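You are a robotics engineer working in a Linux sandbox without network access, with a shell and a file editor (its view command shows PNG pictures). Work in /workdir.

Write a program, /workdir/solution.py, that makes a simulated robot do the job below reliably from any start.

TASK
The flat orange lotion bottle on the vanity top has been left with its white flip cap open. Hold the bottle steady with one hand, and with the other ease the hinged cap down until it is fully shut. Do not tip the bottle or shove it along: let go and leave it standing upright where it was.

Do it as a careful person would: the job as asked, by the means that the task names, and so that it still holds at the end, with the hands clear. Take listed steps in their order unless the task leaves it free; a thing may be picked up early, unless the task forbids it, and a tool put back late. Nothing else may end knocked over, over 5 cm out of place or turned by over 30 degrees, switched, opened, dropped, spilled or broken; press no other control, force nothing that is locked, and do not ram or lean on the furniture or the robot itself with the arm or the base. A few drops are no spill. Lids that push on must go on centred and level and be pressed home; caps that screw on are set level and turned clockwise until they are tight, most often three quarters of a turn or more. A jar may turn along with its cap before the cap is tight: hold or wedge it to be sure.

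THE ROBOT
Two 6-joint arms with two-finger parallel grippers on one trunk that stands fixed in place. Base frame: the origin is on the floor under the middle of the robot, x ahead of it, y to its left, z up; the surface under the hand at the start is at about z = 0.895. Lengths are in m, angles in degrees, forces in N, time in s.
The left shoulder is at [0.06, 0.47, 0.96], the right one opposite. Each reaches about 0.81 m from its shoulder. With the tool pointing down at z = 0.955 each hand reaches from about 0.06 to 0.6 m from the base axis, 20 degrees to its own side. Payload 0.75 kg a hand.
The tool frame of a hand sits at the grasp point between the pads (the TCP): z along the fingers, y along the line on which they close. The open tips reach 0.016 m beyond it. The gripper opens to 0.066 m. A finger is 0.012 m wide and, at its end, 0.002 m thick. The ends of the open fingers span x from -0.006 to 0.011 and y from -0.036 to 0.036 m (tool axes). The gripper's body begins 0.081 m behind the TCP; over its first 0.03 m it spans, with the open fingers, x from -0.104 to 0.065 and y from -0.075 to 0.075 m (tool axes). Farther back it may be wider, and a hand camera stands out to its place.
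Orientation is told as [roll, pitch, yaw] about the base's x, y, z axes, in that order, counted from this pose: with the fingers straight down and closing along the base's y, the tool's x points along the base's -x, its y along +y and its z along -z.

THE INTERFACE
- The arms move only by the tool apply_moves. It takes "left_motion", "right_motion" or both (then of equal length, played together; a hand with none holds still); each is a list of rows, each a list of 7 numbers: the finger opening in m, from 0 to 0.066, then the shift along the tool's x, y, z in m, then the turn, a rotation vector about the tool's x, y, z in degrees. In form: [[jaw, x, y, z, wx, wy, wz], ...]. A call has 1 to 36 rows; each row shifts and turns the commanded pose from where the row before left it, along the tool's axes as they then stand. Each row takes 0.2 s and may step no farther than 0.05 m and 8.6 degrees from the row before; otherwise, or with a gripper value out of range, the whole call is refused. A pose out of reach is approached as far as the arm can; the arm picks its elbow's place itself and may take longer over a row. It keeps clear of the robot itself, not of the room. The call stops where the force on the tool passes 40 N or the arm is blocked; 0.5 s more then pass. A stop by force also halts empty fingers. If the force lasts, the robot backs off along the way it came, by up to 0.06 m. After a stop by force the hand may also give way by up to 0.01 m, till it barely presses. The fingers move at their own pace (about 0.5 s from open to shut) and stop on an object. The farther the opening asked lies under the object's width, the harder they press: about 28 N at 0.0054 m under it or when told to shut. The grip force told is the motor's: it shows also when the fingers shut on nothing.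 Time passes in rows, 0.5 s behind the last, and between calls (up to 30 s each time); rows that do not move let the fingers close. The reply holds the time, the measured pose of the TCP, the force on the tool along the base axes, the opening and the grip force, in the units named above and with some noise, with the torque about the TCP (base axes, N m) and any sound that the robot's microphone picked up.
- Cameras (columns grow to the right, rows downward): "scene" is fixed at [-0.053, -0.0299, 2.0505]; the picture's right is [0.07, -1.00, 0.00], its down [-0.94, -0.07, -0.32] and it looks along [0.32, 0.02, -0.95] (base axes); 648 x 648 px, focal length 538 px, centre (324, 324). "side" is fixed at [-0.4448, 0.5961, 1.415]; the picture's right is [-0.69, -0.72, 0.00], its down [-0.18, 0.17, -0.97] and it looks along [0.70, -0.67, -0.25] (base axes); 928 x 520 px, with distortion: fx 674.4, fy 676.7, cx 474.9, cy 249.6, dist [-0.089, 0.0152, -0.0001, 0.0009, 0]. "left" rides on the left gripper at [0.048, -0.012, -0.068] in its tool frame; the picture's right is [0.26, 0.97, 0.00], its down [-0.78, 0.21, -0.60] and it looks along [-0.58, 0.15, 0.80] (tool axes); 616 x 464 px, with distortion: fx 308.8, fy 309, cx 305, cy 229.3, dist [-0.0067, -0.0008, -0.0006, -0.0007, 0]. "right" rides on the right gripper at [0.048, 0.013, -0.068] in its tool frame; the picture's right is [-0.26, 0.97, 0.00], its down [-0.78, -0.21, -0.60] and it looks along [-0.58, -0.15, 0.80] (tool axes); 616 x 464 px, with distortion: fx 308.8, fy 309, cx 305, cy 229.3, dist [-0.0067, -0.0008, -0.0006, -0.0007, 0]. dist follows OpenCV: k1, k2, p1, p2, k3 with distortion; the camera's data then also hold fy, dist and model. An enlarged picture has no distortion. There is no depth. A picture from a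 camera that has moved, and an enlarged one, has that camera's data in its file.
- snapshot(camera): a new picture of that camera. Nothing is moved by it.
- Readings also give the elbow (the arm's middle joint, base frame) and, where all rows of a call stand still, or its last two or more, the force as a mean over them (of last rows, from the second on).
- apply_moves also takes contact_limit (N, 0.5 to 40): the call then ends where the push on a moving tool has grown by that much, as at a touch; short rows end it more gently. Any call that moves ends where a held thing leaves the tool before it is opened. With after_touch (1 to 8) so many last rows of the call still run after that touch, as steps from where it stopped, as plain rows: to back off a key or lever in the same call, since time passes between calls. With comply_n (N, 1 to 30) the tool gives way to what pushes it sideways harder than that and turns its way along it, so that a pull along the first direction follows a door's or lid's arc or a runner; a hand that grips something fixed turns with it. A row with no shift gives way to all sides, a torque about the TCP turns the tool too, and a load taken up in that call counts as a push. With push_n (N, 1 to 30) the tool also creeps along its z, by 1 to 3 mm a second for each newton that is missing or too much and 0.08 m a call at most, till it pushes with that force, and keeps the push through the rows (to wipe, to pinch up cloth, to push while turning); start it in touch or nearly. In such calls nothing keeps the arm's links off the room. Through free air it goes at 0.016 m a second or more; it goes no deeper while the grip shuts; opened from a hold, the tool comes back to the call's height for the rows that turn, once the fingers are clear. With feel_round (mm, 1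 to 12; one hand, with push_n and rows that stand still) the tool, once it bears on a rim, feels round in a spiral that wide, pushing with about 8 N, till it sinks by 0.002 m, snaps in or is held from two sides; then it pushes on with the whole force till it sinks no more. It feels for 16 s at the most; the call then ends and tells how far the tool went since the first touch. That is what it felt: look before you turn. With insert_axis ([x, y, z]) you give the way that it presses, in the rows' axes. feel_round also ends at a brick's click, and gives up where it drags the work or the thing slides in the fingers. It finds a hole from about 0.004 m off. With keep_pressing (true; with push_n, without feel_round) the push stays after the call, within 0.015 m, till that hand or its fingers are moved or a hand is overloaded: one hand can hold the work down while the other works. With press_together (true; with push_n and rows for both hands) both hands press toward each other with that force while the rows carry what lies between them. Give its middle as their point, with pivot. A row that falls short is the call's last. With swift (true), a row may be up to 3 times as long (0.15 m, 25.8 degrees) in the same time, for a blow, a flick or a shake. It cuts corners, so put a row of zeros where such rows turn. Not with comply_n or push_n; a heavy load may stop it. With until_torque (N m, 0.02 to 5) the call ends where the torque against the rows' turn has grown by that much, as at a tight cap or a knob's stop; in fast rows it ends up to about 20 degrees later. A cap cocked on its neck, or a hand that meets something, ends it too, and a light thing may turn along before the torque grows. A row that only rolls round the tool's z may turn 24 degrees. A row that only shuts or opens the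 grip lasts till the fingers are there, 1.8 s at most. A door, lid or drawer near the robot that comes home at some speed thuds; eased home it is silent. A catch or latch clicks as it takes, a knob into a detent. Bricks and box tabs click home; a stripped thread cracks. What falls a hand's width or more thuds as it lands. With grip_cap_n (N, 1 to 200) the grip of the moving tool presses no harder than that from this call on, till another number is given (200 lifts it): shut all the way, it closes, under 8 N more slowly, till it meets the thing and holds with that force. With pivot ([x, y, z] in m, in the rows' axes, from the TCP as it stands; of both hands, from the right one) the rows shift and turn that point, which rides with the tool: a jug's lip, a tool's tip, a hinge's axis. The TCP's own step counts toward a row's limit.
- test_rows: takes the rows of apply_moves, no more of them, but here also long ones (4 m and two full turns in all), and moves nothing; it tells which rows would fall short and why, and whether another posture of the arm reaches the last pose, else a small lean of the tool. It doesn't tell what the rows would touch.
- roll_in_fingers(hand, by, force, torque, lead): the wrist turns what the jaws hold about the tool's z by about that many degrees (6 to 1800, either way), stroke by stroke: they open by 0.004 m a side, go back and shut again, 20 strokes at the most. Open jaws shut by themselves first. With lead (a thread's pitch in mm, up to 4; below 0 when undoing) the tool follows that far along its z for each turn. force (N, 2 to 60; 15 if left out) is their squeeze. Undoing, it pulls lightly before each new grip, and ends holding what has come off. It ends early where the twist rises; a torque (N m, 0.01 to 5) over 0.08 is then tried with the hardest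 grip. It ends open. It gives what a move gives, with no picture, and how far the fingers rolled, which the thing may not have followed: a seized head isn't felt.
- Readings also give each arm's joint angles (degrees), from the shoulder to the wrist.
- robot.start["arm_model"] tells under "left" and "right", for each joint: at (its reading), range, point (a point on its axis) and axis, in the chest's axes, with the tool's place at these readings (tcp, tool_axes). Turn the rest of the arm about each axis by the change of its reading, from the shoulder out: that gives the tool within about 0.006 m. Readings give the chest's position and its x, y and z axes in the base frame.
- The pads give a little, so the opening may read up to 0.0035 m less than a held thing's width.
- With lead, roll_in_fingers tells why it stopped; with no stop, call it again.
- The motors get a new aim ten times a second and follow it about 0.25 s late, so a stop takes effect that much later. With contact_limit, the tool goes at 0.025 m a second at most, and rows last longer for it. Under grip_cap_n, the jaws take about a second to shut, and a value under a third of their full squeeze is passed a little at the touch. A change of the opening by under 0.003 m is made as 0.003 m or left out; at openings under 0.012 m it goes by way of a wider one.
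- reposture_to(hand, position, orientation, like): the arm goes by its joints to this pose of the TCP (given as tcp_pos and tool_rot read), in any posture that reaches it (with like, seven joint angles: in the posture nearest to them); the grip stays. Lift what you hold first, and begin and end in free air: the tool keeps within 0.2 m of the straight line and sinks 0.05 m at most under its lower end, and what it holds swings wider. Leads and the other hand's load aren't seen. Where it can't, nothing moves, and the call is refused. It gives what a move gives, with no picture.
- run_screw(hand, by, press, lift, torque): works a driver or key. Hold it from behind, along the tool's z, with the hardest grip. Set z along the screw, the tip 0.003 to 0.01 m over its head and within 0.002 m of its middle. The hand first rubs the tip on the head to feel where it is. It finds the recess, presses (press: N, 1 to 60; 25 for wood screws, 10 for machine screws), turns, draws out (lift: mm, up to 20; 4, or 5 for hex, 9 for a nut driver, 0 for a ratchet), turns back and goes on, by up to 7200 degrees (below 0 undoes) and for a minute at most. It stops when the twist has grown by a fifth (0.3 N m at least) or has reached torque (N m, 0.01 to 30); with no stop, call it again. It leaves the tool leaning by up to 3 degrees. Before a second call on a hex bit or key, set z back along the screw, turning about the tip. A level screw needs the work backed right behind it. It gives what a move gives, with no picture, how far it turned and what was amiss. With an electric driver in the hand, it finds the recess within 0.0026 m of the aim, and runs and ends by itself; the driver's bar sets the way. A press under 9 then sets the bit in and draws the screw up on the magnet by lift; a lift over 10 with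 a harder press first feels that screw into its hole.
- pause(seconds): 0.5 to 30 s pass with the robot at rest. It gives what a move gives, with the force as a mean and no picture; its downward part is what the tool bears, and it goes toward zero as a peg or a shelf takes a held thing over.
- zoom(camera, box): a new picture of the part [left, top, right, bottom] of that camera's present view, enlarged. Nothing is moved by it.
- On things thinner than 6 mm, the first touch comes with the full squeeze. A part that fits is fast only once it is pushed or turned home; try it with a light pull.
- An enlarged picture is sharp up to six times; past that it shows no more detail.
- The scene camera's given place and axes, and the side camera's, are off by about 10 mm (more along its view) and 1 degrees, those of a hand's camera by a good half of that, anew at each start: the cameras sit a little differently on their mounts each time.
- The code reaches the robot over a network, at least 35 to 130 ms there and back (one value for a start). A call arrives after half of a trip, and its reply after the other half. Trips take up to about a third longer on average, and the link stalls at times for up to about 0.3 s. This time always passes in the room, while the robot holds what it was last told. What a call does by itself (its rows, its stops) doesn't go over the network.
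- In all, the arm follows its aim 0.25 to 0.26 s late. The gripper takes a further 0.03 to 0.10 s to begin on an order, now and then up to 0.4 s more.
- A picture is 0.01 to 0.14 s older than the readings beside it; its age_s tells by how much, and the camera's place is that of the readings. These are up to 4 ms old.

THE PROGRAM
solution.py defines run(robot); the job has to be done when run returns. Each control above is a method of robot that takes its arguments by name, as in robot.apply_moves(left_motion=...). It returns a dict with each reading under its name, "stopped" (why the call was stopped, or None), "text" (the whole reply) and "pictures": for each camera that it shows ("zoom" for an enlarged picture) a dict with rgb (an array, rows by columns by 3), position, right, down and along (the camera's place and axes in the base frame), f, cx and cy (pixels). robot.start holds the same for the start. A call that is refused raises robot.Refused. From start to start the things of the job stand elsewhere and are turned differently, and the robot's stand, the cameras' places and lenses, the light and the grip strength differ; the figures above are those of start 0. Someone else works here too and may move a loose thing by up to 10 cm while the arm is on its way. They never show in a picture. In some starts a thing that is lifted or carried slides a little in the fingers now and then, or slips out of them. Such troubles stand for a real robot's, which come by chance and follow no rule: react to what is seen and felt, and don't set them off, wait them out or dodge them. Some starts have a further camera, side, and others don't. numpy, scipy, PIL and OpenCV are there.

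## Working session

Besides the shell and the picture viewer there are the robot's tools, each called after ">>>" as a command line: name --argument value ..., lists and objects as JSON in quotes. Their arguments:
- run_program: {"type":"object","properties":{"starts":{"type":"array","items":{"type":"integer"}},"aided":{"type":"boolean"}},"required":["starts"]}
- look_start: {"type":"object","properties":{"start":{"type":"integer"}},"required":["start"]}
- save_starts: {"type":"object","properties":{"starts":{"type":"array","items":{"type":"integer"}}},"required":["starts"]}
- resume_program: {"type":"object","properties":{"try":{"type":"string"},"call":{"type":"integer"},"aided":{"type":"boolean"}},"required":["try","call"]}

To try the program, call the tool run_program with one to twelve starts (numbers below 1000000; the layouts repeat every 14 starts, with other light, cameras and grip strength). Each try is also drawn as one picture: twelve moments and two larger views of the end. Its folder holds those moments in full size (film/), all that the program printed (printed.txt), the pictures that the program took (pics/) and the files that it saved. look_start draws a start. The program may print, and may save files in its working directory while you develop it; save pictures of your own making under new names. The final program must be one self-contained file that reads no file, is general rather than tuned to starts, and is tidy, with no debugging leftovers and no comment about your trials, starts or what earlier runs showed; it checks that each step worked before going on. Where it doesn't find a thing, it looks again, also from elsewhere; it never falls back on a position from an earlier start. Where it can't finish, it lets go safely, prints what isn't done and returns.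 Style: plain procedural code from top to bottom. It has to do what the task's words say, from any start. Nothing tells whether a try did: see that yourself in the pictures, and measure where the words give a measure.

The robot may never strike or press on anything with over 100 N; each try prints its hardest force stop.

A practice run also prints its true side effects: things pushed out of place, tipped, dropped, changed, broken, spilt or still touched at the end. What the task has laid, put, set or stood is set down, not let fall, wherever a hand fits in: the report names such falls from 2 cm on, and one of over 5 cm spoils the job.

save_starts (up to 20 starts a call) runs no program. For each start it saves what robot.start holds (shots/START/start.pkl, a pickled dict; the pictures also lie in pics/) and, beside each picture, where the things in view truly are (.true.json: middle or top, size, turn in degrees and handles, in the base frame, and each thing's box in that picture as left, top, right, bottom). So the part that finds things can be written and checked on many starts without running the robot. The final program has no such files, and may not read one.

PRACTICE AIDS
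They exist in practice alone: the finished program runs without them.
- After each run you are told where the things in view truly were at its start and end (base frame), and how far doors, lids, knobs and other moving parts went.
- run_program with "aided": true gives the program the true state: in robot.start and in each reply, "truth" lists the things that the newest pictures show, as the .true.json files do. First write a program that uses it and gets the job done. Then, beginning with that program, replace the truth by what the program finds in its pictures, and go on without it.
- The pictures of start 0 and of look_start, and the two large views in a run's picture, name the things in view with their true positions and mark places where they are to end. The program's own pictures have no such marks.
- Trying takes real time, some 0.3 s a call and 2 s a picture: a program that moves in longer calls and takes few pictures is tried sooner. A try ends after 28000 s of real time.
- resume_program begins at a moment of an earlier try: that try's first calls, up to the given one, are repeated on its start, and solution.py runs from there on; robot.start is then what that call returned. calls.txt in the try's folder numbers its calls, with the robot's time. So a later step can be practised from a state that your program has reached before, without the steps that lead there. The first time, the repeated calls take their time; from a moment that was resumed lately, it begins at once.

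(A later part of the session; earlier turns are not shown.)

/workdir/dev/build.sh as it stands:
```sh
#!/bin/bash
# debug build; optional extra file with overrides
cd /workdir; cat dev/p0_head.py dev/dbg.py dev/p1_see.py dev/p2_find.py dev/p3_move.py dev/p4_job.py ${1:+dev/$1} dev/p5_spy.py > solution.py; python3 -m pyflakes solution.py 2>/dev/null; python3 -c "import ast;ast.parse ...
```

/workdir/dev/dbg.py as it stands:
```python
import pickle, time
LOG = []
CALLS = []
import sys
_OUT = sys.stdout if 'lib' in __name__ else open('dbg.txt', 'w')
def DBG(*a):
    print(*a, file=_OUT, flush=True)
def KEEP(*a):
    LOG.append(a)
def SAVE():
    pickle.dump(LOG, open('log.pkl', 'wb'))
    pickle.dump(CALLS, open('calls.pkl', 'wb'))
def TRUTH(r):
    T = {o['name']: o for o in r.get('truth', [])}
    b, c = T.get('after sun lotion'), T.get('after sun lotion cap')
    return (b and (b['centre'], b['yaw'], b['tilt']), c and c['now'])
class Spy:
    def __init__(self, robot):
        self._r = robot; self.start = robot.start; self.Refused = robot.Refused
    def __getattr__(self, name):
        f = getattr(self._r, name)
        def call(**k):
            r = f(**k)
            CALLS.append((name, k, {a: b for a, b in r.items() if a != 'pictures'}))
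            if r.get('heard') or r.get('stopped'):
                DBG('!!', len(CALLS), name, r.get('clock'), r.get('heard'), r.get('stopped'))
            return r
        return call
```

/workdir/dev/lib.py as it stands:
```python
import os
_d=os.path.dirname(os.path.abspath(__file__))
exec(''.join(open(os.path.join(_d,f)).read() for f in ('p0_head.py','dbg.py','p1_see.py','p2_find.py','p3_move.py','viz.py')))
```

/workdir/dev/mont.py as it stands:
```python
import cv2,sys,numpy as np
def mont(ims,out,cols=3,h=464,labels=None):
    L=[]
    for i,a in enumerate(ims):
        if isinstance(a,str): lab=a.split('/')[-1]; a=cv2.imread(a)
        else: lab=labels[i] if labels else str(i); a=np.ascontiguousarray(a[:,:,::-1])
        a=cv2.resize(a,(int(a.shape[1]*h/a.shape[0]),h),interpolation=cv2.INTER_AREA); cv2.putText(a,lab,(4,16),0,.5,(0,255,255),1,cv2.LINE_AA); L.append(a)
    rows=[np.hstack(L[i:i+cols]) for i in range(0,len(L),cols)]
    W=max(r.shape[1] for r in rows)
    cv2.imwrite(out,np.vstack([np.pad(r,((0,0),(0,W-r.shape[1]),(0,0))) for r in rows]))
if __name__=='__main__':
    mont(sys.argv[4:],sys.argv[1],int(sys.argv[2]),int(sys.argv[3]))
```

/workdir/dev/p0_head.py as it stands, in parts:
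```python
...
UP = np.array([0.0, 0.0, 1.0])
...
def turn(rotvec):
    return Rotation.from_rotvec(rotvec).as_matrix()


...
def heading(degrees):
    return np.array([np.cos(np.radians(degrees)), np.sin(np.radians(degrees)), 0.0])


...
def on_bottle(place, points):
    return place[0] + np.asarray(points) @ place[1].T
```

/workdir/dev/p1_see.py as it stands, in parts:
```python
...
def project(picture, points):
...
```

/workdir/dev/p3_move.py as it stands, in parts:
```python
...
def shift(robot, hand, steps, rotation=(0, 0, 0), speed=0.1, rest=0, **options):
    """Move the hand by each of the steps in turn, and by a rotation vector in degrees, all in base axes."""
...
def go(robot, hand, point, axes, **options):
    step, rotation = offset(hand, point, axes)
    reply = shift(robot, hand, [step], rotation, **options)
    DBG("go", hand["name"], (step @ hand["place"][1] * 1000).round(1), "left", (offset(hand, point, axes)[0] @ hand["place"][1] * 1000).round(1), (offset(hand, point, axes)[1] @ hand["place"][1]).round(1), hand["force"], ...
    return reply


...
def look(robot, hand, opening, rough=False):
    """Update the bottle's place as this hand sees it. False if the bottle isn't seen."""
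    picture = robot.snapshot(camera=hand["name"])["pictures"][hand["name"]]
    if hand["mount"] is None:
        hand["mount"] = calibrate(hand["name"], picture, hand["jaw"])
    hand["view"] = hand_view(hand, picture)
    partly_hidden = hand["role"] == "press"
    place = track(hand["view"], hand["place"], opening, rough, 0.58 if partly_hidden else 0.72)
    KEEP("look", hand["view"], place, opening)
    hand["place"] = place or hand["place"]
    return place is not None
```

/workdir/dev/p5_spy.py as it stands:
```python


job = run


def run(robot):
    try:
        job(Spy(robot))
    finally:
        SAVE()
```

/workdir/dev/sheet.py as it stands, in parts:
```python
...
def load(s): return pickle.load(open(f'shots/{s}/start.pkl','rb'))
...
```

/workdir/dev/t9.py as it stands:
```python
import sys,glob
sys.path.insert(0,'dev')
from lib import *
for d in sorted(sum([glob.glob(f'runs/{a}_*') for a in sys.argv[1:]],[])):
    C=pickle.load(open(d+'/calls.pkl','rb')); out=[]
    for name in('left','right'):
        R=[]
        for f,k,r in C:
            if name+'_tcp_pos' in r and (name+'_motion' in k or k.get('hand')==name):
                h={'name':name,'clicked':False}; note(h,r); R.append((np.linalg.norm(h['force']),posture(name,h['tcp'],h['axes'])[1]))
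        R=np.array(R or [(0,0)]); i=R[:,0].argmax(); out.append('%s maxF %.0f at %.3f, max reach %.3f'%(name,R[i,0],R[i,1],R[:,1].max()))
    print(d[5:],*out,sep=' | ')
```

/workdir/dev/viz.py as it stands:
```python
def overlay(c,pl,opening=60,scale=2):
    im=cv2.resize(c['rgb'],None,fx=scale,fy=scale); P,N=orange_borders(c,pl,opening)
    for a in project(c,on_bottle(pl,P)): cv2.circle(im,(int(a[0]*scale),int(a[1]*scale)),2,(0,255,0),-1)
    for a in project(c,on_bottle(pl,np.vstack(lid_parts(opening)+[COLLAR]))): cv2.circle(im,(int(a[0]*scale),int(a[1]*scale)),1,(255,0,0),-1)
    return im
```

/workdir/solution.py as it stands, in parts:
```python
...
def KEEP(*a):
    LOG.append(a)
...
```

>>> run_program --starts '[108,5,7,1]' --aided true

```text
start 108: the program ran to its end; ended at 67 s after 62 calls; force stops 0; side effects: none; picture: runs/012_start108/film.png
truly, at the start (base frame, m): after sun lotion middle [0.485, 0.017, 0.986], turned 151.0 degrees; after sun lotion cap middle [0.48, 0.008, 1.095], turned to 60.0 degrees (shut 0.0, open 125.0); distilled water bottle cap middle [0.51, -0.85, 1.058], turned -90.0 degrees
truly, at the end (base frame, m): after sun lotion middle [0.486, 0.016, 0.986], turned 151.0 degrees; after sun lotion cap middle [0.486, 0.017, 1.081], turned to -0.0 degrees (shut 0.0, open 125.0); jar candle middle [0.71, 0.148, 0.932], turned 0.0 degrees; top vanity drawer middle [0.643, 0.091, 0.765], slid to 0.0 (shut 0.0, open 0.39); rose hand wash pump middle [0.834, -0.079, 1.074], slid to -0.0 (shut 0.0, open 0.014); rose hand wash middle [0.84, -0.075, 0.971], turned -60.0 degrees
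truly, parts that move: after sun lotion cap turns from 0 (shut) to 125 (open) degrees: 60 at the start, -0 to 60 on the way, -0 at the end; top vanity drawer slides from 0 (shut) to 390 (open) mm: 0 at the start, 0 to 0 on the way, 0 at the end; rose hand wash pump slides from 0 (shut) to 14 (open) mm: -0 at the start, -0 to -0 on the way, -0 at the end
Done: the cap is shut and the bottle stands where it was.

start 5: the program ran to its end; ended at 88 s after 79 calls; force stops 0; side effects: none; picture: runs/012_start5/film.png
truly, at the start (base frame, m): after sun lotion middle [0.56, 0.01, 0.986], turned -68.0 degrees; after sun lotion cap middle [0.57, 0.014, 1.095], turned to 60.0 degrees (shut 0.0, open 125.0); distilled water bottle cap middle [0.56, -0.8, 1.058], turned -90.0 degrees
truly, at the end (base frame, m): after sun lotion middle [0.561, 0.009, 0.986], turned -68.0 degrees; after sun lotion cap middle [0.56, 0.009, 1.081], turned to -0.0 degrees (shut 0.0, open 125.0); jar candle middle [0.76, 0.198, 0.932], turned 0.0 degrees; top vanity drawer middle [0.693, 0.141, 0.765], slid to 0.0 (shut 0.0, open 0.39); rose hand wash pump middle [0.884, -0.029, 1.074], slid to -0.0 (shut 0.0, open 0.014); rose hand wash middle [0.89, -0.025, 0.971], turned -60.0 degrees
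truly, parts that move: after sun lotion cap turns from 0 (shut) to 125 (open) degrees: 60 at the start, -0 to 60 on the way, -0 at the end; top vanity drawer slides from 0 (shut) to 390 (open) mm: 0 at the start, 0 to 0 on the way, 0 at the end; rose hand wash pump slides from 0 (shut) to 14 (open) mm: -0 at the start, -0 to -0 on the way, -0 at the end
Done: the cap is shut and the bottle stands where it was.

start 7: the program ran to its end; ended at 73 s after 71 calls; force stops 0; side effects: none; picture: runs/012_start7/film.png
truly, at the start (base frame, m): after sun lotion middle [0.333, -0.05, 0.986], turned 74.0 degrees; after sun lotion cap middle [0.323, -0.047, 1.095], turned to 60.0 degrees (shut 0.0, open 125.0); hand soap pump middle [0.656, 0.3, 1.074], slid to -0.0 (shut 0.0, open 0.014); rose hand wash pump middle [0.684, -0.129, 1.074], slid to -0.0 (shut 0.0, open 0.014); hand soap middle [0.662, 0.305, 0.971], turned -50.0 degrees
truly, at the end (base frame, m): after sun lotion middle [0.335, -0.048, 0.986], turned 74.0 degrees; after sun lotion cap middle [0.336, -0.049, 1.081], turned to -0.0 degrees (shut 0.0, open 125.0); jar candle middle [0.56, 0.098, 0.932], turned 0.0 degrees; rose hand wash pump middle [0.684, -0.129, 1.074], slid to -0.0 (shut 0.0, open 0.014); rose hand wash middle [0.69, -0.125, 0.971], turned -60.0 degrees; dental tape lid middle [0.464, 0.042, 0.748], turned to -0.0 degrees (shut 0.0, open 120.0); top vanity drawer middle [0.493, 0.041, 0.765], slid to 0.0 (shut 0.0, open 0.39); hand soap pump middle [0.656, 0.3, 1.074], slid to -0.0 (shut 0.0, open 0.014)
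truly, parts that move: after sun lotion cap turns from 0 (shut) to 125 (open) degrees: 60 at the start, -0 to 60 on the way, -0 at the end; hand soap pump slides from 0 (shut) to 14 (open) mm: -0 at the start, -0 to -0 on the way, -0 at the end; rose hand wash pump slides from 0 (shut) to 14 (open) mm: -0 at the start, -0 to -0 on the way, -0 at the end; top vanity drawer slides from 0 (shut) to 390 (open) mm: 0 at the start, 0 to 0 on the way, 0 at the end; dental tape lid turns from 0 (shut) to 120 (open) degrees: -0 at the start, -0 to -0 on the way, -0 at the end
Done: the cap is shut and the bottle stands where it was.

start 1: the program ran to its end; ended at 72 s after 65 calls; force stops 0; side effects: none; picture: runs/012_start1/film.png
truly, at the start (base frame, m): after sun lotion middle [0.401, -0.03, 0.986], turned -110.0 degrees; after sun lotion cap middle [0.411, -0.034, 1.095], turned to 60.0 degrees (shut 0.0, open 125.0); hand soap pump middle [0.606, 0.3, 1.074], slid to -0.0 (shut 0.0, open 0.014); hand soap middle [0.612, 0.305, 0.971], turned -50.0 degrees; distilled water bottle cap middle [0.31, -0.9, 1.058], turned -90.0 degrees; mint mouthwash bottle cap middle [0.41, -0.885, 1.048], turned -80.0 degrees
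truly, at the end (base frame, m): after sun lotion middle [0.402, -0.029, 0.986], turned -110.0 degrees; after sun lotion cap middle [0.401, -0.029, 1.081], turned to -0.0 degrees (shut 0.0, open 125.0); jar candle middle [0.51, 0.098, 0.932], turned 0.0 degrees; rose hand wash pump middle [0.634, -0.129, 1.074], slid to -0.0 (shut 0.0, open 0.014); rose hand wash middle [0.64, -0.125, 0.971], turned -60.0 degrees; hand soap pump middle [0.606, 0.3, 1.074], slid to -0.0 (shut 0.0, open 0.014); top vanity drawer middle [0.443, 0.041, 0.765], slid to 0.0 (shut 0.0, open 0.39); hand soap middle [0.612, 0.305, 0.971], turned -50.0 degrees; deodorant cap middle [0.74, -0.145, 1.065], turned -55.0 degrees; purple emery board middle [0.729, -0.089, 0.975], turned -79.0 degrees; powder brush middle [0.721, -0.001, 0.984], turned -111.0 degrees; deodorant spray middle [0.74, -0.145, 0.986], turned -55.0 degrees; blue emery board middle [0.728, -0.071, 0.975], turned -101.0 degrees; glass tumbler middle [0.738, -0.08, 0.95], turned 0.0 degrees; right sink hot tap middle [0.728, -0.317, 0.926], turned to 0.0 degrees (shut 0.0, open 80.0); brush cup middle [0.736, -0.008, 0.945], turned 0.0 degrees
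truly, parts that move: after sun lotion cap turns from 0 (shut) to 125 (open) degrees: 60 at the start, -0 to 60 on the way, -0 at the end; hand soap pump slides from 0 (shut) to 14 (open) mm: -0 at the start, -0 to -0 on the way, -0 at the end; rose hand wash pump slides from 0 (shut) to 14 (open) mm: -0 at the start, -0 to -0 on the way, -0 at the end; right sink hot tap turns from 0 (shut) to 80 (open) degrees: 0 at the start, 0 to 0 on the way, 0 at the end; top vanity drawer slides from 0 (shut) to 390 (open) mm: 0 at the start, 0 to 0 on the way, 0 at the end
Done: the cap is shut and the bottle stands where it was.
```

```bash
cd /workdir/dev && for s in 108 5 7 1; do grep -E "^(search|hold|inspect|LOST|REF)" ../runs/012_start$s/dbg.txt | cut -c1-110; done; cat > x3.py <<'EOF'


# experiment: the first one or two sightings are of a place where the bottle no longer is
_search = search_with
_state = {"n": 0}
def search_with(robot, camera):
    found = _search(robot, camera)
    _state["n"] += 1
    if "rng" not in _state:
        rng = _state["rng"] = np.random.default_rng(int(found[0][0][0] * 1e5))
        _state.update(d=0.09 * heading(rng.uniform(0, 360)), y=rng.choice([-35, 0, 35]), k=1 if found[0][0][0] > 0.5 else 2)
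        DBG("fake", _state["d"].round(3), _state["y"], _state["k"])
    if _state["n"] <= _state["k"]:
        return (found[0][0] + _state["d"], found[0][1] @ turn(np.radians(_state["y"]) * UP)), found[1]
    return found
EOF
./build.sh x3.py
```

```text
search left [0.48  0.    0.895] 149.43778135148042
hold left [0.48  0.    0.895] 149 60 -31 14
inspect (([0.486, 0.016, 0.986], 151.0, 0), 60.0) 60 0.59 -6
inspect (([0.486, 0.016, 0.986], 151.0, 1), -0.0) 0 0.81 0
search left [ 0.587 -0.012  0.895] -70.50251733301945
hold left [ 0.587 -0.012  0.895] -71 60 -71 14
inspect (([0.56, 0.009, 0.986], -68.0, 0), 60.0) 60 0.77 0
inspect (([0.561, 0.009, 0.986], -68.0, 0), -0.0) 0 0.76 0
search left None None
search left None None
search left [ 0.344 -0.059  0.895] 74.834732648619
hold right [ 0.344 -0.059  0.895] 75 60 75 20
inspect (([0.334, -0.049, 0.986], 74.0, 0), 60.0) 60 0.75 0
inspect (([0.335, -0.048, 0.986], 74.0, 0), -0.0) 0 0.77 0
search left [ 0.416 -0.051  0.895] -108.58583838013212
hold right [ 0.416 -0.051  0.895] -109 60 71 20
inspect (([0.402, -0.03, 0.986], -110.0, 0), 60.0) 60 0.73 0
inspect (([0.402, -0.029, 0.986], -110.0, 0), -0.0) 2 0.81 0
```

>>> run_program --starts '[8,0,3,4,11,13]' --aided true

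```text
start 8: the program ran to its end; ended at 86 s after 81 calls; force stops 0; side effects: none; picture: runs/013_start8/film.png
truly, at the start (base frame, m): after sun lotion middle [0.543, -0.008, 0.986], turned -25.0 degrees; after sun lotion cap middle [0.548, 0.002, 1.095], turned to 60.0 degrees (shut 0.0, open 125.0); distilled water bottle cap middle [0.46, -0.8, 1.058], turned -90.0 degrees; distilled water bottle middle [0.46, -0.8, 0.979], turned -90.0 degrees; mint mouthwash bottle cap middle [0.56, -0.785, 1.048], turned -80.0 degrees
truly, at the end (base frame, m): after sun lotion middle [0.544, -0.009, 0.986], turned -25.0 degrees; after sun lotion cap middle [0.543, -0.01, 1.081], turned to -0.0 degrees (shut 0.0, open 125.0); jar candle middle [0.66, 0.198, 0.932], turned 0.0 degrees; rose hand wash pump middle [0.784, -0.029, 1.074], slid to -0.0 (shut 0.0, open 0.014); rose hand wash middle [0.79, -0.025, 0.971], turned -60.0 degrees
truly, parts that move: after sun lotion cap turns from 0 (shut) to 125 (open) degrees: 60 at the start, -0 to 60 on the way, -0 at the end; top vanity drawer slides from 0 (shut) to 390 (open) mm: 0 at the start, 0 to 0 on the way, 0 at the end; rose hand wash pump slides from 0 (shut) to 14 (open) mm: -0 at the start, -0 to -0 on the way, -0 at the end; right sink hot tap turns from 0 (shut) to 80 (open) degrees: 0 at the start, 0 to 0 on the way, 0 at the end; hand soap pump slides from 0 (shut) to 14 (open) mm: -0 at the start, -0 to -0 on the way, -0 at the end
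Done: the cap is shut and the bottle stands where it was.

start 0: the program ran to its end; ended at 78 s after 73 calls; force stops 0; side effects: none; picture: runs/013_start0/film.png
truly, at the start (base frame, m): after sun lotion middle [0.325, 0.055, 0.986], turned -105.0 degrees; after sun lotion cap middle [0.335, 0.052, 1.095], turned to 60.0 degrees (shut 0.0, open 125.0); hand soap pump middle [0.656, 0.35, 1.074], slid to -0.0 (shut 0.0, open 0.014); distilled water bottle cap middle [0.36, -0.85, 1.058], turned -90.0 degrees; mint mouthwash bottle cap middle [0.46, -0.835, 1.048], turned -80.0 degrees; hand soap middle [0.662, 0.355, 0.971], turned -50.0 degrees; distilled water bottle middle [0.36, -0.85, 0.979], turned -90.0 degrees; mint mouthwash bottle middle [0.46, -0.835, 0.974], turned -80.0 degrees
truly, at the end (base frame, m): after sun lotion middle [0.325, 0.056, 0.986], turned -105.0 degrees; after sun lotion cap middle [0.324, 0.056, 1.081], turned to -0.0 degrees (shut 0.0, open 125.0); jar candle middle [0.56, 0.148, 0.932], turned 0.0 degrees; rose hand wash pump middle [0.684, -0.079, 1.074], slid to -0.0 (shut 0.0, open 0.014); dental tape lid middle [0.464, 0.092, 0.748], turned to -0.0 degrees (shut 0.0, open 120.0); top vanity drawer middle [0.493, 0.091, 0.765], slid to 0.0 (shut 0.0, open 0.39); rose hand wash middle [0.69, -0.075, 0.971], turned -60.0 degrees; hand soap pump middle [0.656, 0.35, 1.074], slid to -0.0 (shut 0.0, open 0.014)
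truly, parts that move: after sun lotion cap turns from 0 (shut) to 125 (open) degrees: 60 at the start, -0 to 60 on the way, -0 at the end; hand soap pump slides from 0 (shut) to 14 (open) mm: -0 at the start, -0 to -0 on the way, -0 at the end; rose hand wash pump slides from 0 (shut) to 14 (open) mm: -0 at the start, -0 to -0 on the way, -0 at the end; dental tape lid turns from 0 (shut) to 120 (open) degrees: -0 at the start, -0 to -0 on the way, -0 at the end; top vanity drawer slides from 0 (shut) to 390 (open) mm: 0 at the start, 0 to 0 on the way, 0 at the end
Done: the cap is shut and the bottle stands where it was.

start 3: the program ran to its end; ended at 62 s after 60 calls; force stops 0; side effects: none; picture: runs/013_start3/film.png
truly, at the start (base frame, m): after sun lotion middle [0.45, -0.082, 0.986], turned -76.0 degrees; after sun lotion cap middle [0.46, -0.079, 1.095], turned to 60.0 degrees (shut 0.0, open 125.0); hand soap pump middle [0.656, 0.3, 1.074], slid to -0.0 (shut 0.0, open 0.014); hand soap middle [0.662, 0.305, 0.971], turned -50.0 degrees
truly, at the end (base frame, m): after sun lotion middle [0.45, -0.083, 0.986], turned -76.0 degrees; after sun lotion cap middle [0.449, -0.083, 1.081], turned to -0.0 degrees (shut 0.0, open 125.0); jar candle middle [0.56, 0.098, 0.932], turned 0.0 degrees; top vanity drawer middle [0.493, 0.041, 0.765], slid to 0.0 (shut 0.0, open 0.39); rose hand wash pump middle [0.684, -0.129, 1.074], slid to -0.0 (shut 0.0, open 0.014); hand soap pump middle [0.656, 0.3, 1.074], slid to -0.0 (shut 0.0, open 0.014); floss picks middle [0.532, 0.06, 0.747], turned -107.0 degrees; powder brush middle [0.771, -0.001, 0.984], turned -111.0 degrees; rose hand wash middle [0.69, -0.125, 0.971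], turned -60.0 degrees; hand soap middle [0.662, 0.305, 0.971], turned -50.0 degrees; blue emery board middle [0.778, -0.071, 0.975], turned -101.0 degrees; brush cup middle [0.786, -0.008, 0.945], turned 0.0 degrees; purple emery board middle [0.779, -0.089, 0.975], turned -79.0 degrees; glass tumbler middle [0.788, -0.08, 0.95], turned 0.0 degrees; teal toothbrush middle [0.751, 0.302, 0.992], turned -79.0 degrees; deodorant cap middle [0.79, -0.145, 1.065], turned -55.0 degrees
truly, parts that move: after sun lotion cap turns from 0 (shut) to 125 (open) degrees: 60 at the start, -0 to 60 on the way, -0 at the end; hand soap pump slides from 0 (shut) to 14 (open) mm: -0 at the start, -0 to -0 on the way, -0 at the end; top vanity drawer slides from 0 (shut) to 390 (open) mm: 0 at the start, 0 to 0 on the way, 0 at the end; rose hand wash pump slides from 0 (shut) to 14 (open) mm: -0 at the start, -0 to -0 on the way, -0 at the end; right sink hot tap turns from 0 (shut) to 80 (open) degrees: 0 at the start, 0 to 0 on the way, 0 at the end
Done: the cap is shut and the bottle stands where it was.

start 4: the program ran to its end; ended at 83 s after 79 calls; force stops 0; side effects: none; picture: runs/013_start4/film.png
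truly, at the start (base frame, m): after sun lotion middle [0.399, 0.012, 0.986], turned 168.0 degrees; after sun lotion cap middle [0.397, 0.002, 1.095], turned to 60.0 degrees (shut 0.0, open 125.0); hand soap pump middle [0.606, 0.3, 1.074], slid to -0.0 (shut 0.0, open 0.014); hand soap middle [0.612, 0.305, 0.971], turned -50.0 degrees; distilled water bottle cap middle [0.31, -0.9, 1.058], turned -90.0 degrees; mint mouthwash bottle cap middle [0.41, -0.885, 1.048], turned -80.0 degrees
truly, at the end (base frame, m): after sun lotion middle [0.4, 0.011, 0.986], turned 168.0 degrees; after sun lotion cap middle [0.4, 0.012, 1.081], turned to -0.0 degrees (shut 0.0, open 125.0); rose hand wash pump middle [0.634, -0.129, 1.074], slid to -0.0 (shut 0.0, open 0.014); jar candle middle [0.51, 0.098, 0.932], turned 0.0 degrees; rose hand wash middle [0.64, -0.125, 0.971], turned -60.0 degrees; top vanity drawer middle [0.443, 0.041, 0.765], slid to 0.0 (shut 0.0, open 0.39); deodorant cap middle [0.74, -0.145, 1.065], turned -55.0 degrees; powder brush middle [0.721, -0.001, 0.984], turned -111.0 degrees; purple emery board middle [0.729, -0.089, 0.975], turned -79.0 degrees; blue emery board middle [0.728, -0.071, 0.975], turned -101.0 degrees; deodorant spray middle [0.74, -0.145, 0.986], turned -55.0 degrees; glass tumbler middle [0.738, -0.08, 0.95], turned 0.0 degrees; brush cup middle [0.736, -0.008, 0.945], turned 0.0 degrees; right sink hot tap middle [0.728, -0.317, 0.926], turned to 0.0 degrees (shut 0.0, open 80.0); hand soap pump middle [0.606, 0.3, 1.074], slid to -0.0 (shut 0.0, open 0.014)
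truly, parts that move: after sun lotion cap turns from 0 (shut) to 125 (open) degrees: 60 at the start, -0 to 60 on the way, -0 at the end; hand soap pump slides from 0 (shut) to 14 (open) mm: -0 at the start, -0 to -0 on the way, -0 at the end; top vanity drawer slides from 0 (shut) to 390 (open) mm: 0 at the start, 0 to 0 on the way, 0 at the end; rose hand wash pump slides from 0 (shut) to 14 (open) mm: -0 at the start, -0 to -0 on the way, -0 at the end; right sink hot tap turns from 0 (shut) to 80 (open) degrees: 0 at the start, 0 to 0 on the way, 0 at the end
Done: the cap is shut and the bottle stands where it was.

start 11: the program ran to its end; ended at 94 s after 89 calls; force stops 0; side effects: none; picture: runs/013_start11/film.png
truly, at the start (base frame, m): after sun lotion middle [0.384, -0.055, 0.986], turned -172.0 degrees; after sun lotion cap middle [0.385, -0.066, 1.095], turned to 60.0 degrees (shut 0.0, open 125.0); hand soap pump middle [0.656, 0.35, 1.074], slid to -0.0 (shut 0.0, open 0.014); distilled water bottle cap middle [0.36, -0.85, 1.058], turned -90.0 degrees; mint mouthwash bottle cap middle [0.46, -0.835, 1.048], turned -80.0 degrees; hand soap middle [0.662, 0.355, 0.971], turned -50.0 degrees; distilled water bottle middle [0.36, -0.85, 0.979], turned -90.0 degrees; mint mouthwash bottle middle [0.46, -0.835, 0.974], turned -80.0 degrees
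truly, at the end (base frame, m): after sun lotion middle [0.385, -0.053, 0.986], turned -172.0 degrees; after sun lotion cap middle [0.385, -0.052, 1.082], turned to -0.0 degrees (shut 0.0, open 125.0); jar candle middle [0.56, 0.148, 0.932], turned 0.0 degrees; top vanity drawer middle [0.493, 0.091, 0.765], slid to 0.0 (shut 0.0, open 0.39); rose hand wash pump middle [0.684, -0.079, 1.074], slid to -0.0 (shut 0.0, open 0.014); rose hand wash middle [0.69, -0.075, 0.971], turned -60.0 degrees; hand soap pump middle [0.656, 0.35, 1.074], slid to -0.0 (shut 0.0, open 0.014); powder brush middle [0.771, 0.049, 0.984], turned -111.0 degrees; hand soap middle [0.662, 0.355, 0.971], turned -50.0 degrees
truly, parts that move: after sun lotion cap turns from 0 (shut) to 125 (open) degrees: 60 at the start, -0 to 60 on the way, -0 at the end; hand soap pump slides from 0 (shut) to 14 (open) mm: -0 at the start, -0 to -0 on the way, -0 at the end; top vanity drawer slides from 0 (shut) to 390 (open) mm: 0 at the start, 0 to 0 on the way, 0 at the end; rose hand wash pump slides from 0 (shut) to 14 (open) mm: -0 at the start, -0 to -0 on the way, -0 at the end
Done: the cap is shut and the bottle stands where it was.

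start 13: the program ran to its end; ended at 88 s after 85 calls; force stops 0; side effects: none; picture: runs/013_start13/film.png
truly, at the start (base frame, m): after sun lotion middle [0.438, -0.044, 0.986], turned -39.0 degrees; after sun lotion cap middle [0.445, -0.036, 1.095], turned to 60.0 degrees (shut 0.0, open 125.0); hand soap pump middle [0.656, 0.25, 1.074], slid to -0.0 (shut 0.0, open 0.014)
truly, at the end (base frame, m): after sun lotion middle [0.438, -0.044, 0.986], turned -39.0 degrees; after sun lotion cap middle [0.438, -0.045, 1.081], turned to -0.0 degrees (shut 0.0, open 125.0); jar candle middle [0.56, 0.048, 0.932], turned 0.0 degrees; top vanity drawer middle [0.493, -0.009, 0.765], slid to 0.0 (shut 0.0, open 0.39); rose hand wash pump middle [0.684, -0.179, 1.074], slid to -0.0 (shut 0.0, open 0.014); rose hand wash middle [0.69, -0.175, 0.971], turned -60.0 degrees; hand soap pump middle [0.656, 0.25, 1.074], slid to -0.0 (shut 0.0, open 0.014); hand soap middle [0.662, 0.255, 0.971], turned -50.0 degrees; powder brush middle [0.771, -0.051, 0.984], turned -111.0 degrees
truly, parts that move: after sun lotion cap turns from 0 (shut) to 125 (open) degrees: 60 at the start, -0 to 60 on the way, -0 at the end; hand soap pump slides from 0 (shut) to 14 (open) mm: -0 at the start, -0 to -0 on the way, -0 at the end; top vanity drawer slides from 0 (shut) to 390 (open) mm: 0 at the start, 0 to 0 on the way, 0 at the end; rose hand wash pump slides from 0 (shut) to 14 (open) mm: -0 at the start, -0 to -0 on the way, -0 at the end
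Done: the cap is shut and the bottle stands where it was.
```

```bash
cd /workdir/dev && for s in 8 0 3 4 11 13; do echo == $s; grep -E "^(fake|via|hold|inspect|LOST|REF|presser|grip)" ../runs/013_start$s/dbg.txt | cut -c1-110; grep -m1 track ../runs/013_start$s/dbg.txt; done; python3 t9.py 013; grep -E "track|reach|inspect" ../runs/012_start108/dbg.txt
```

```text
== 8
fake [-0.064  0.064  0.   ] 35 1
hold right [0.481 0.08  0.895] 10 60 10 8
via (array([ 63.8, -63.5,   0. ]), -25)
hold left [0.545 0.017 0.895] -25 60 -25 8
via (array([-0., -0.,  0.]), -25)
grip 0.0381 [-6.9  9.9  3.5]
presser 44 25
inspect (([0.543, -0.008, 0.986], -26.0, 0), 60.0) 70 0.71 0
inspect (([0.544, -0.009, 0.986], -25.0, 0), -0.0) 2 0.78 0
track 0.97 [ 13.7 -17.1   5.5] [-2.6 -2.8  0.7]
== 0
fake [ 0.081 -0.04   0.   ] -35 2
hold right [0.414 0.02  0.895] -140 60 40 14
via (array([ 0., -0.,  0.]), -140)
LOST
hold right [0.333 0.06  0.895] -105 60 75 14
via (array([0., 0., 0.]), -105)
grip 0.0381 [ -5.  -11.3   1.9]
presser -58 40
inspect (([0.325, 0.056, 0.986], -105.0, 0), 60.0) 60 0.8 0
inspect (([0.325, 0.057, 0.986], -105.0, 1), -0.0) 2 0.76 0
track 0.0 [0. 0. 0.] [0. 0. 0.]
== 3
fake [-0.089  0.015  0.   ] 0 2
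hold left [ 0.346 -0.065  0.895] -76 60 -76 20
via (array([ 0., -0.,  0.]), -76)
grip 0.0384 [-6.9  9.7  2. ]
presser 45 40
inspect (([0.45, -0.082, 0.986], -76.0, 0), 60.0) 60 0.76 0
inspect (([0.451, -0.083, 0.986], -76.0, 0), -0.0) 2 0.82 0
track 0.96 [44.2 86.1 -8.9] [ 1.7  1.2 -1.9]
== 4
fake [-0.09   0.006  0.   ] -35 2
hold left [0.296 0.008 0.895] 129 65 -51 20
via (array([0., 0., 0.]), 129)
LOST
hold left [0.386 0.002 0.895] 164 65 -16 14
via (array([-0., -0.,  0.]), 164)
grip 0.0384 [-4.   7.8  2.5]
presser 75 32
inspect (([0.399, 0.012, 0.986], 168.0, 0), 60.0) 60 0.83 0
inspect (([0.4, 0.011, 0.986], 168.0, 0), -0.0) 2 0.81 0
track 0.0 [0. 0. 0.] [0. 0. 0.]
== 11
fake [ 0.014 -0.089  0.   ] -35 2
hold left [ 0.37  -0.135  0.895] 153 60 -27 8
via (array([-0., -0.,  0.]), 153)
LOST
hold right [ 0.356 -0.047  0.895] -172 60 8 14
via (array([ 0., -0.,  0.]), -172)
grip 0.0384 [ -5.4 -11.2   1. ]
presser -68 25
inspect (([0.385, -0.054, 0.986], -172.0, 0), 60.0) 55 0.76 0
inspect (([0.385, -0.053, 0.986], -172.0, 0), -0.0) 0 0.8 0
track 0.0 [0. 0. 0.] [0. 0. 0.]
== 13
fake [0.024 0.087 0.   ] 35 2
hold left [0.463 0.022 0.895] -4 60 -4 14
via (array([0., 0., 0.]), -4)
LOST
hold left [ 0.438 -0.065  0.895] -39 60 -39 14
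via (array([ 0., -0.,  0.]), -39)
grip 0.038 [-2.   2.3  1.9]
presser 49 40
inspect (([0.438, -0.044, 0.986], -39.0, 0), 60.0) 60 0.82 0
inspect (([0.438, -0.044, 0.986], -39.0, 0), -0.0) 2 0.88 0
track 0.0 [0. 0. 0.] [0. 0. 0.]
track 0.93 [  5.4 -22.9  -5.5] [-0.2 -1.4  1.5]
track 0.93 [0.  0.  1.1] [-0.1  0.7  0.1]
reach left [-4.8 -0.9  7.7] [0.6 1.4 0.7] [-8.9 12.6  1. ]
track 0.94 [-0.4  0.2  0.9] [-0.   0.5  0.2]
reach left [-0.4 -1.3  0.8] [-0.2  0.6  0.2] [-9.8 12.2  1.8]
track 0.88 [-0.1  0.5  0.3] [-0.1 -0.1 -0.1]
reach left [ 0.4  1.6 -1.3] [-0.3  0.3 -0.2] [-11.   12.6   0.8]
track 0.68 [ 0.3  0.2 -0.8] [0.2 0.2 0. ]
reach left [ 1.2 -0.5 -0.4] [ 0.3 -0.1 -0. ] [-11.7  14.6   1.3]
track 0.65 [-8.6  2.7  2. ] [-3.8 -3.1  1.4]
track 0.79 [ 1.6  2.5 -0.5] [ 0.4  0.2 -0.1]
reach right [ 2.7 -0.4  5.9] [-0.4 -0.1  0.2] [-12.8  -9.   -1. ]
inspect (([0.486, 0.016, 0.986], 151.0, 0), 60.0) 60 0.59 -6
track 0.82 [-0.3 -0.3 -0.1] [ 0.6  0.6 -0. ]
reach right [  1.8  -5.3 -20.7] [ 2.9 -0.3  0.3] [ 2.2 -0.5  6.2]
track 0.95 [-0.9  1.   0.4] [0.2 0.5 0.1]
reach right [ 2.2 -4.4  0.2] [0.6 0.5 0.3] [0.5 0.9 4.3]
inspect (([0.486, 0.016, 0.986], 151.0, 1), -0.0) 0 0.81 0
track 0.94 [ 0.2 -0.9 -1.3] [-0.2 -0.2  0.1]
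```

```bash
cd /workdir/dev && cat > t12.py <<'EOF'
from lib import *
from mont import mont
ims=[];lab=[]
for f,k in (('012_start108',5),('012_start108',6),('010_start102',5),('010_start107',5)):
    L=pickle.load(open(f'/workdir/runs/{f}/log.pkl','rb')); looks=[l for l in L if l[0]=='look']
    _,v,pl,op=looks[k]
    c=project(v,on_bottle(pl,[0,0,0.16]))*3
    x,y=int(np.clip(c[0]-450,0,616*3-900)),0
    ims.append(overlay(v,pl,op,3)[y:y+800,x:x+900]); lab.append(f)
mont(ims,'m.png',2,600,lab)
EOF
python3 t12.py
```

```text
(no output)
```

View /workdir/dev/m.png

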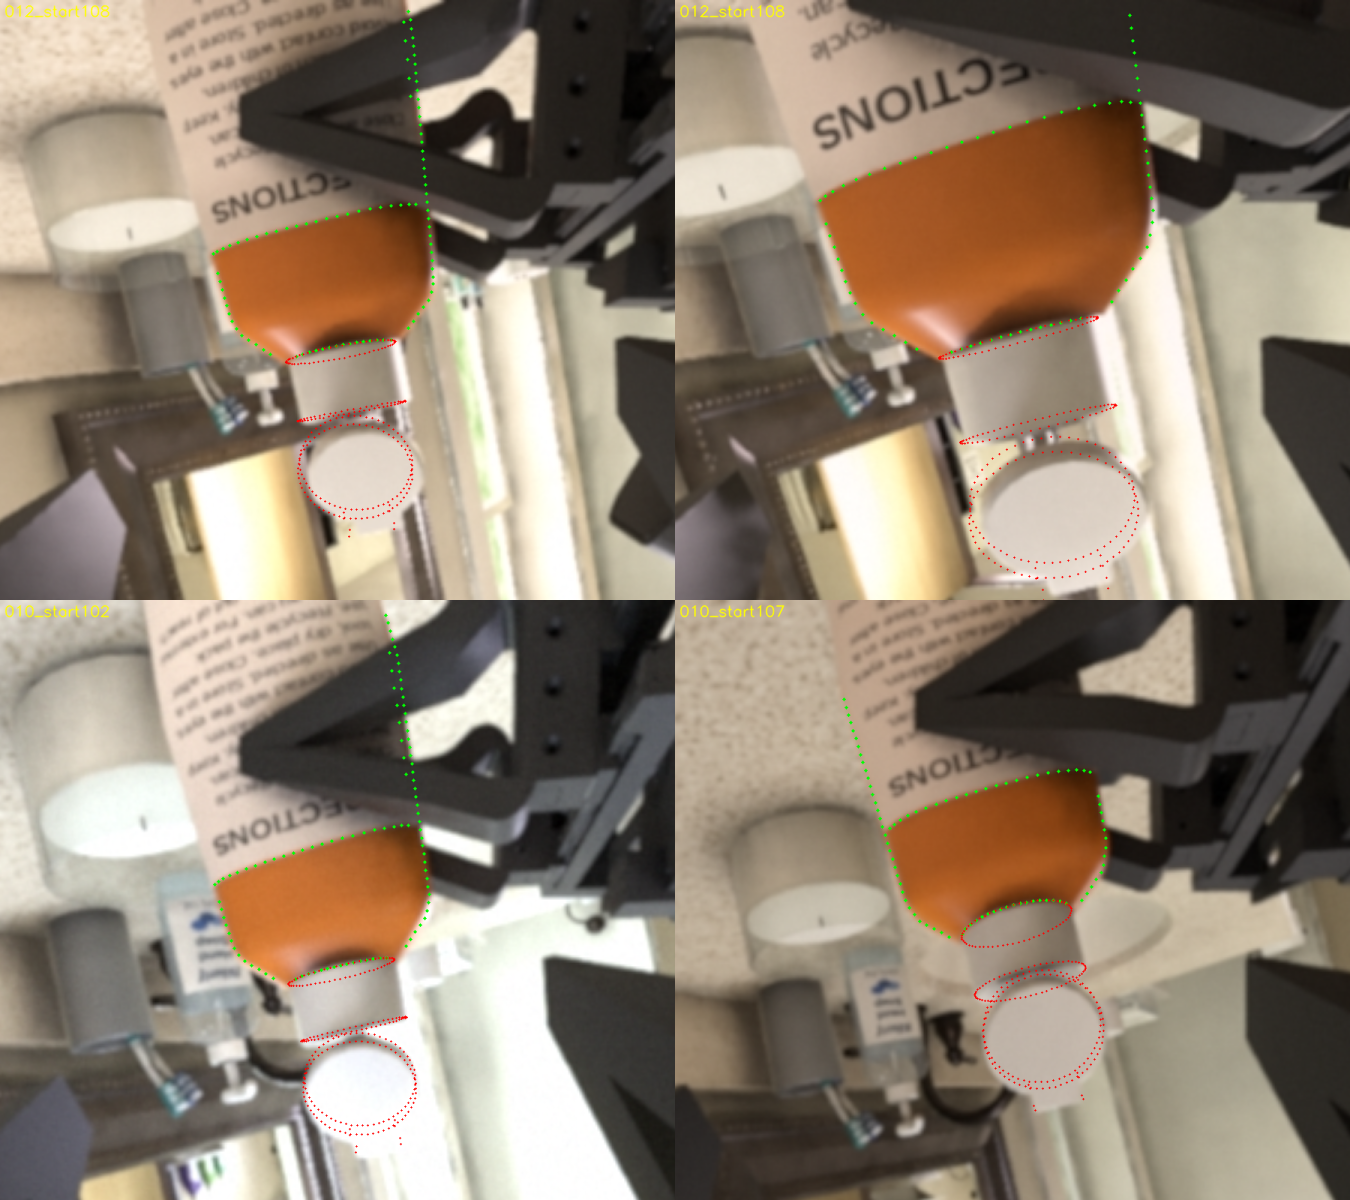

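```bash
cd /workdir/dev && python3 - <<'EOF'
s=open('p3_move.py').read()
s=s.replace('0.58 if partly_hidden else 0.72','0.5 if partly_hidden else 0.72')
open('p3_move.py','w').write(s)
EOF
cat > final.py <<'EOF'
import re
src=''.join(open('/workdir/dev/'+f).read() for f in ('p0_head.py','p1_see.py','p2_find.py','p3_move.py','p4_job.py'))
src='\n'.join(l for l in src.split('\n') if not re.match(r'\s*(DBG|KEEP)\(',l))
src=src.replace('''    reply = shift(robot, hand, [step], rotation, **options)
    return reply
''','''    return shift(robot, hand, [step], rotation, **options)
''')
open('/workdir/solution.py','w').write(src)
EOF
python3 final.py; cd ..; python3 -m pyflakes solution.py; grep -nE "DBG|KEEP|TRUTH|truth|pickle|open\(|sys\." solution.py; awk 'length>120{print FILENAME":"FNR": "length}' solution.py; wc -l solution.py; python3 -m pycodestyle --max-line-length=120 solution.py 2>&1 | head
```

```text
solution.py:88: 128
solution.py:229: 123
solution.py:285: 125
solution.py:354: 121
solution.py:372: 129
solution.py:376: 121
solution.py:421: 132
solution.py:422: 139
solution.py:488: 129
solution.py:510: 136
solution.py:514: 133
solution.py:534: 141
solution.py:535: 146
solution.py:553: 123
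solution.py:576: 121
solution.py:624: 121
solution.py:713: 133
solution.py:740: 125
solution.py:773: 128
883 solution.py
python3.13: No module named pycodestyle
python3.13: No module named pyflakes
```

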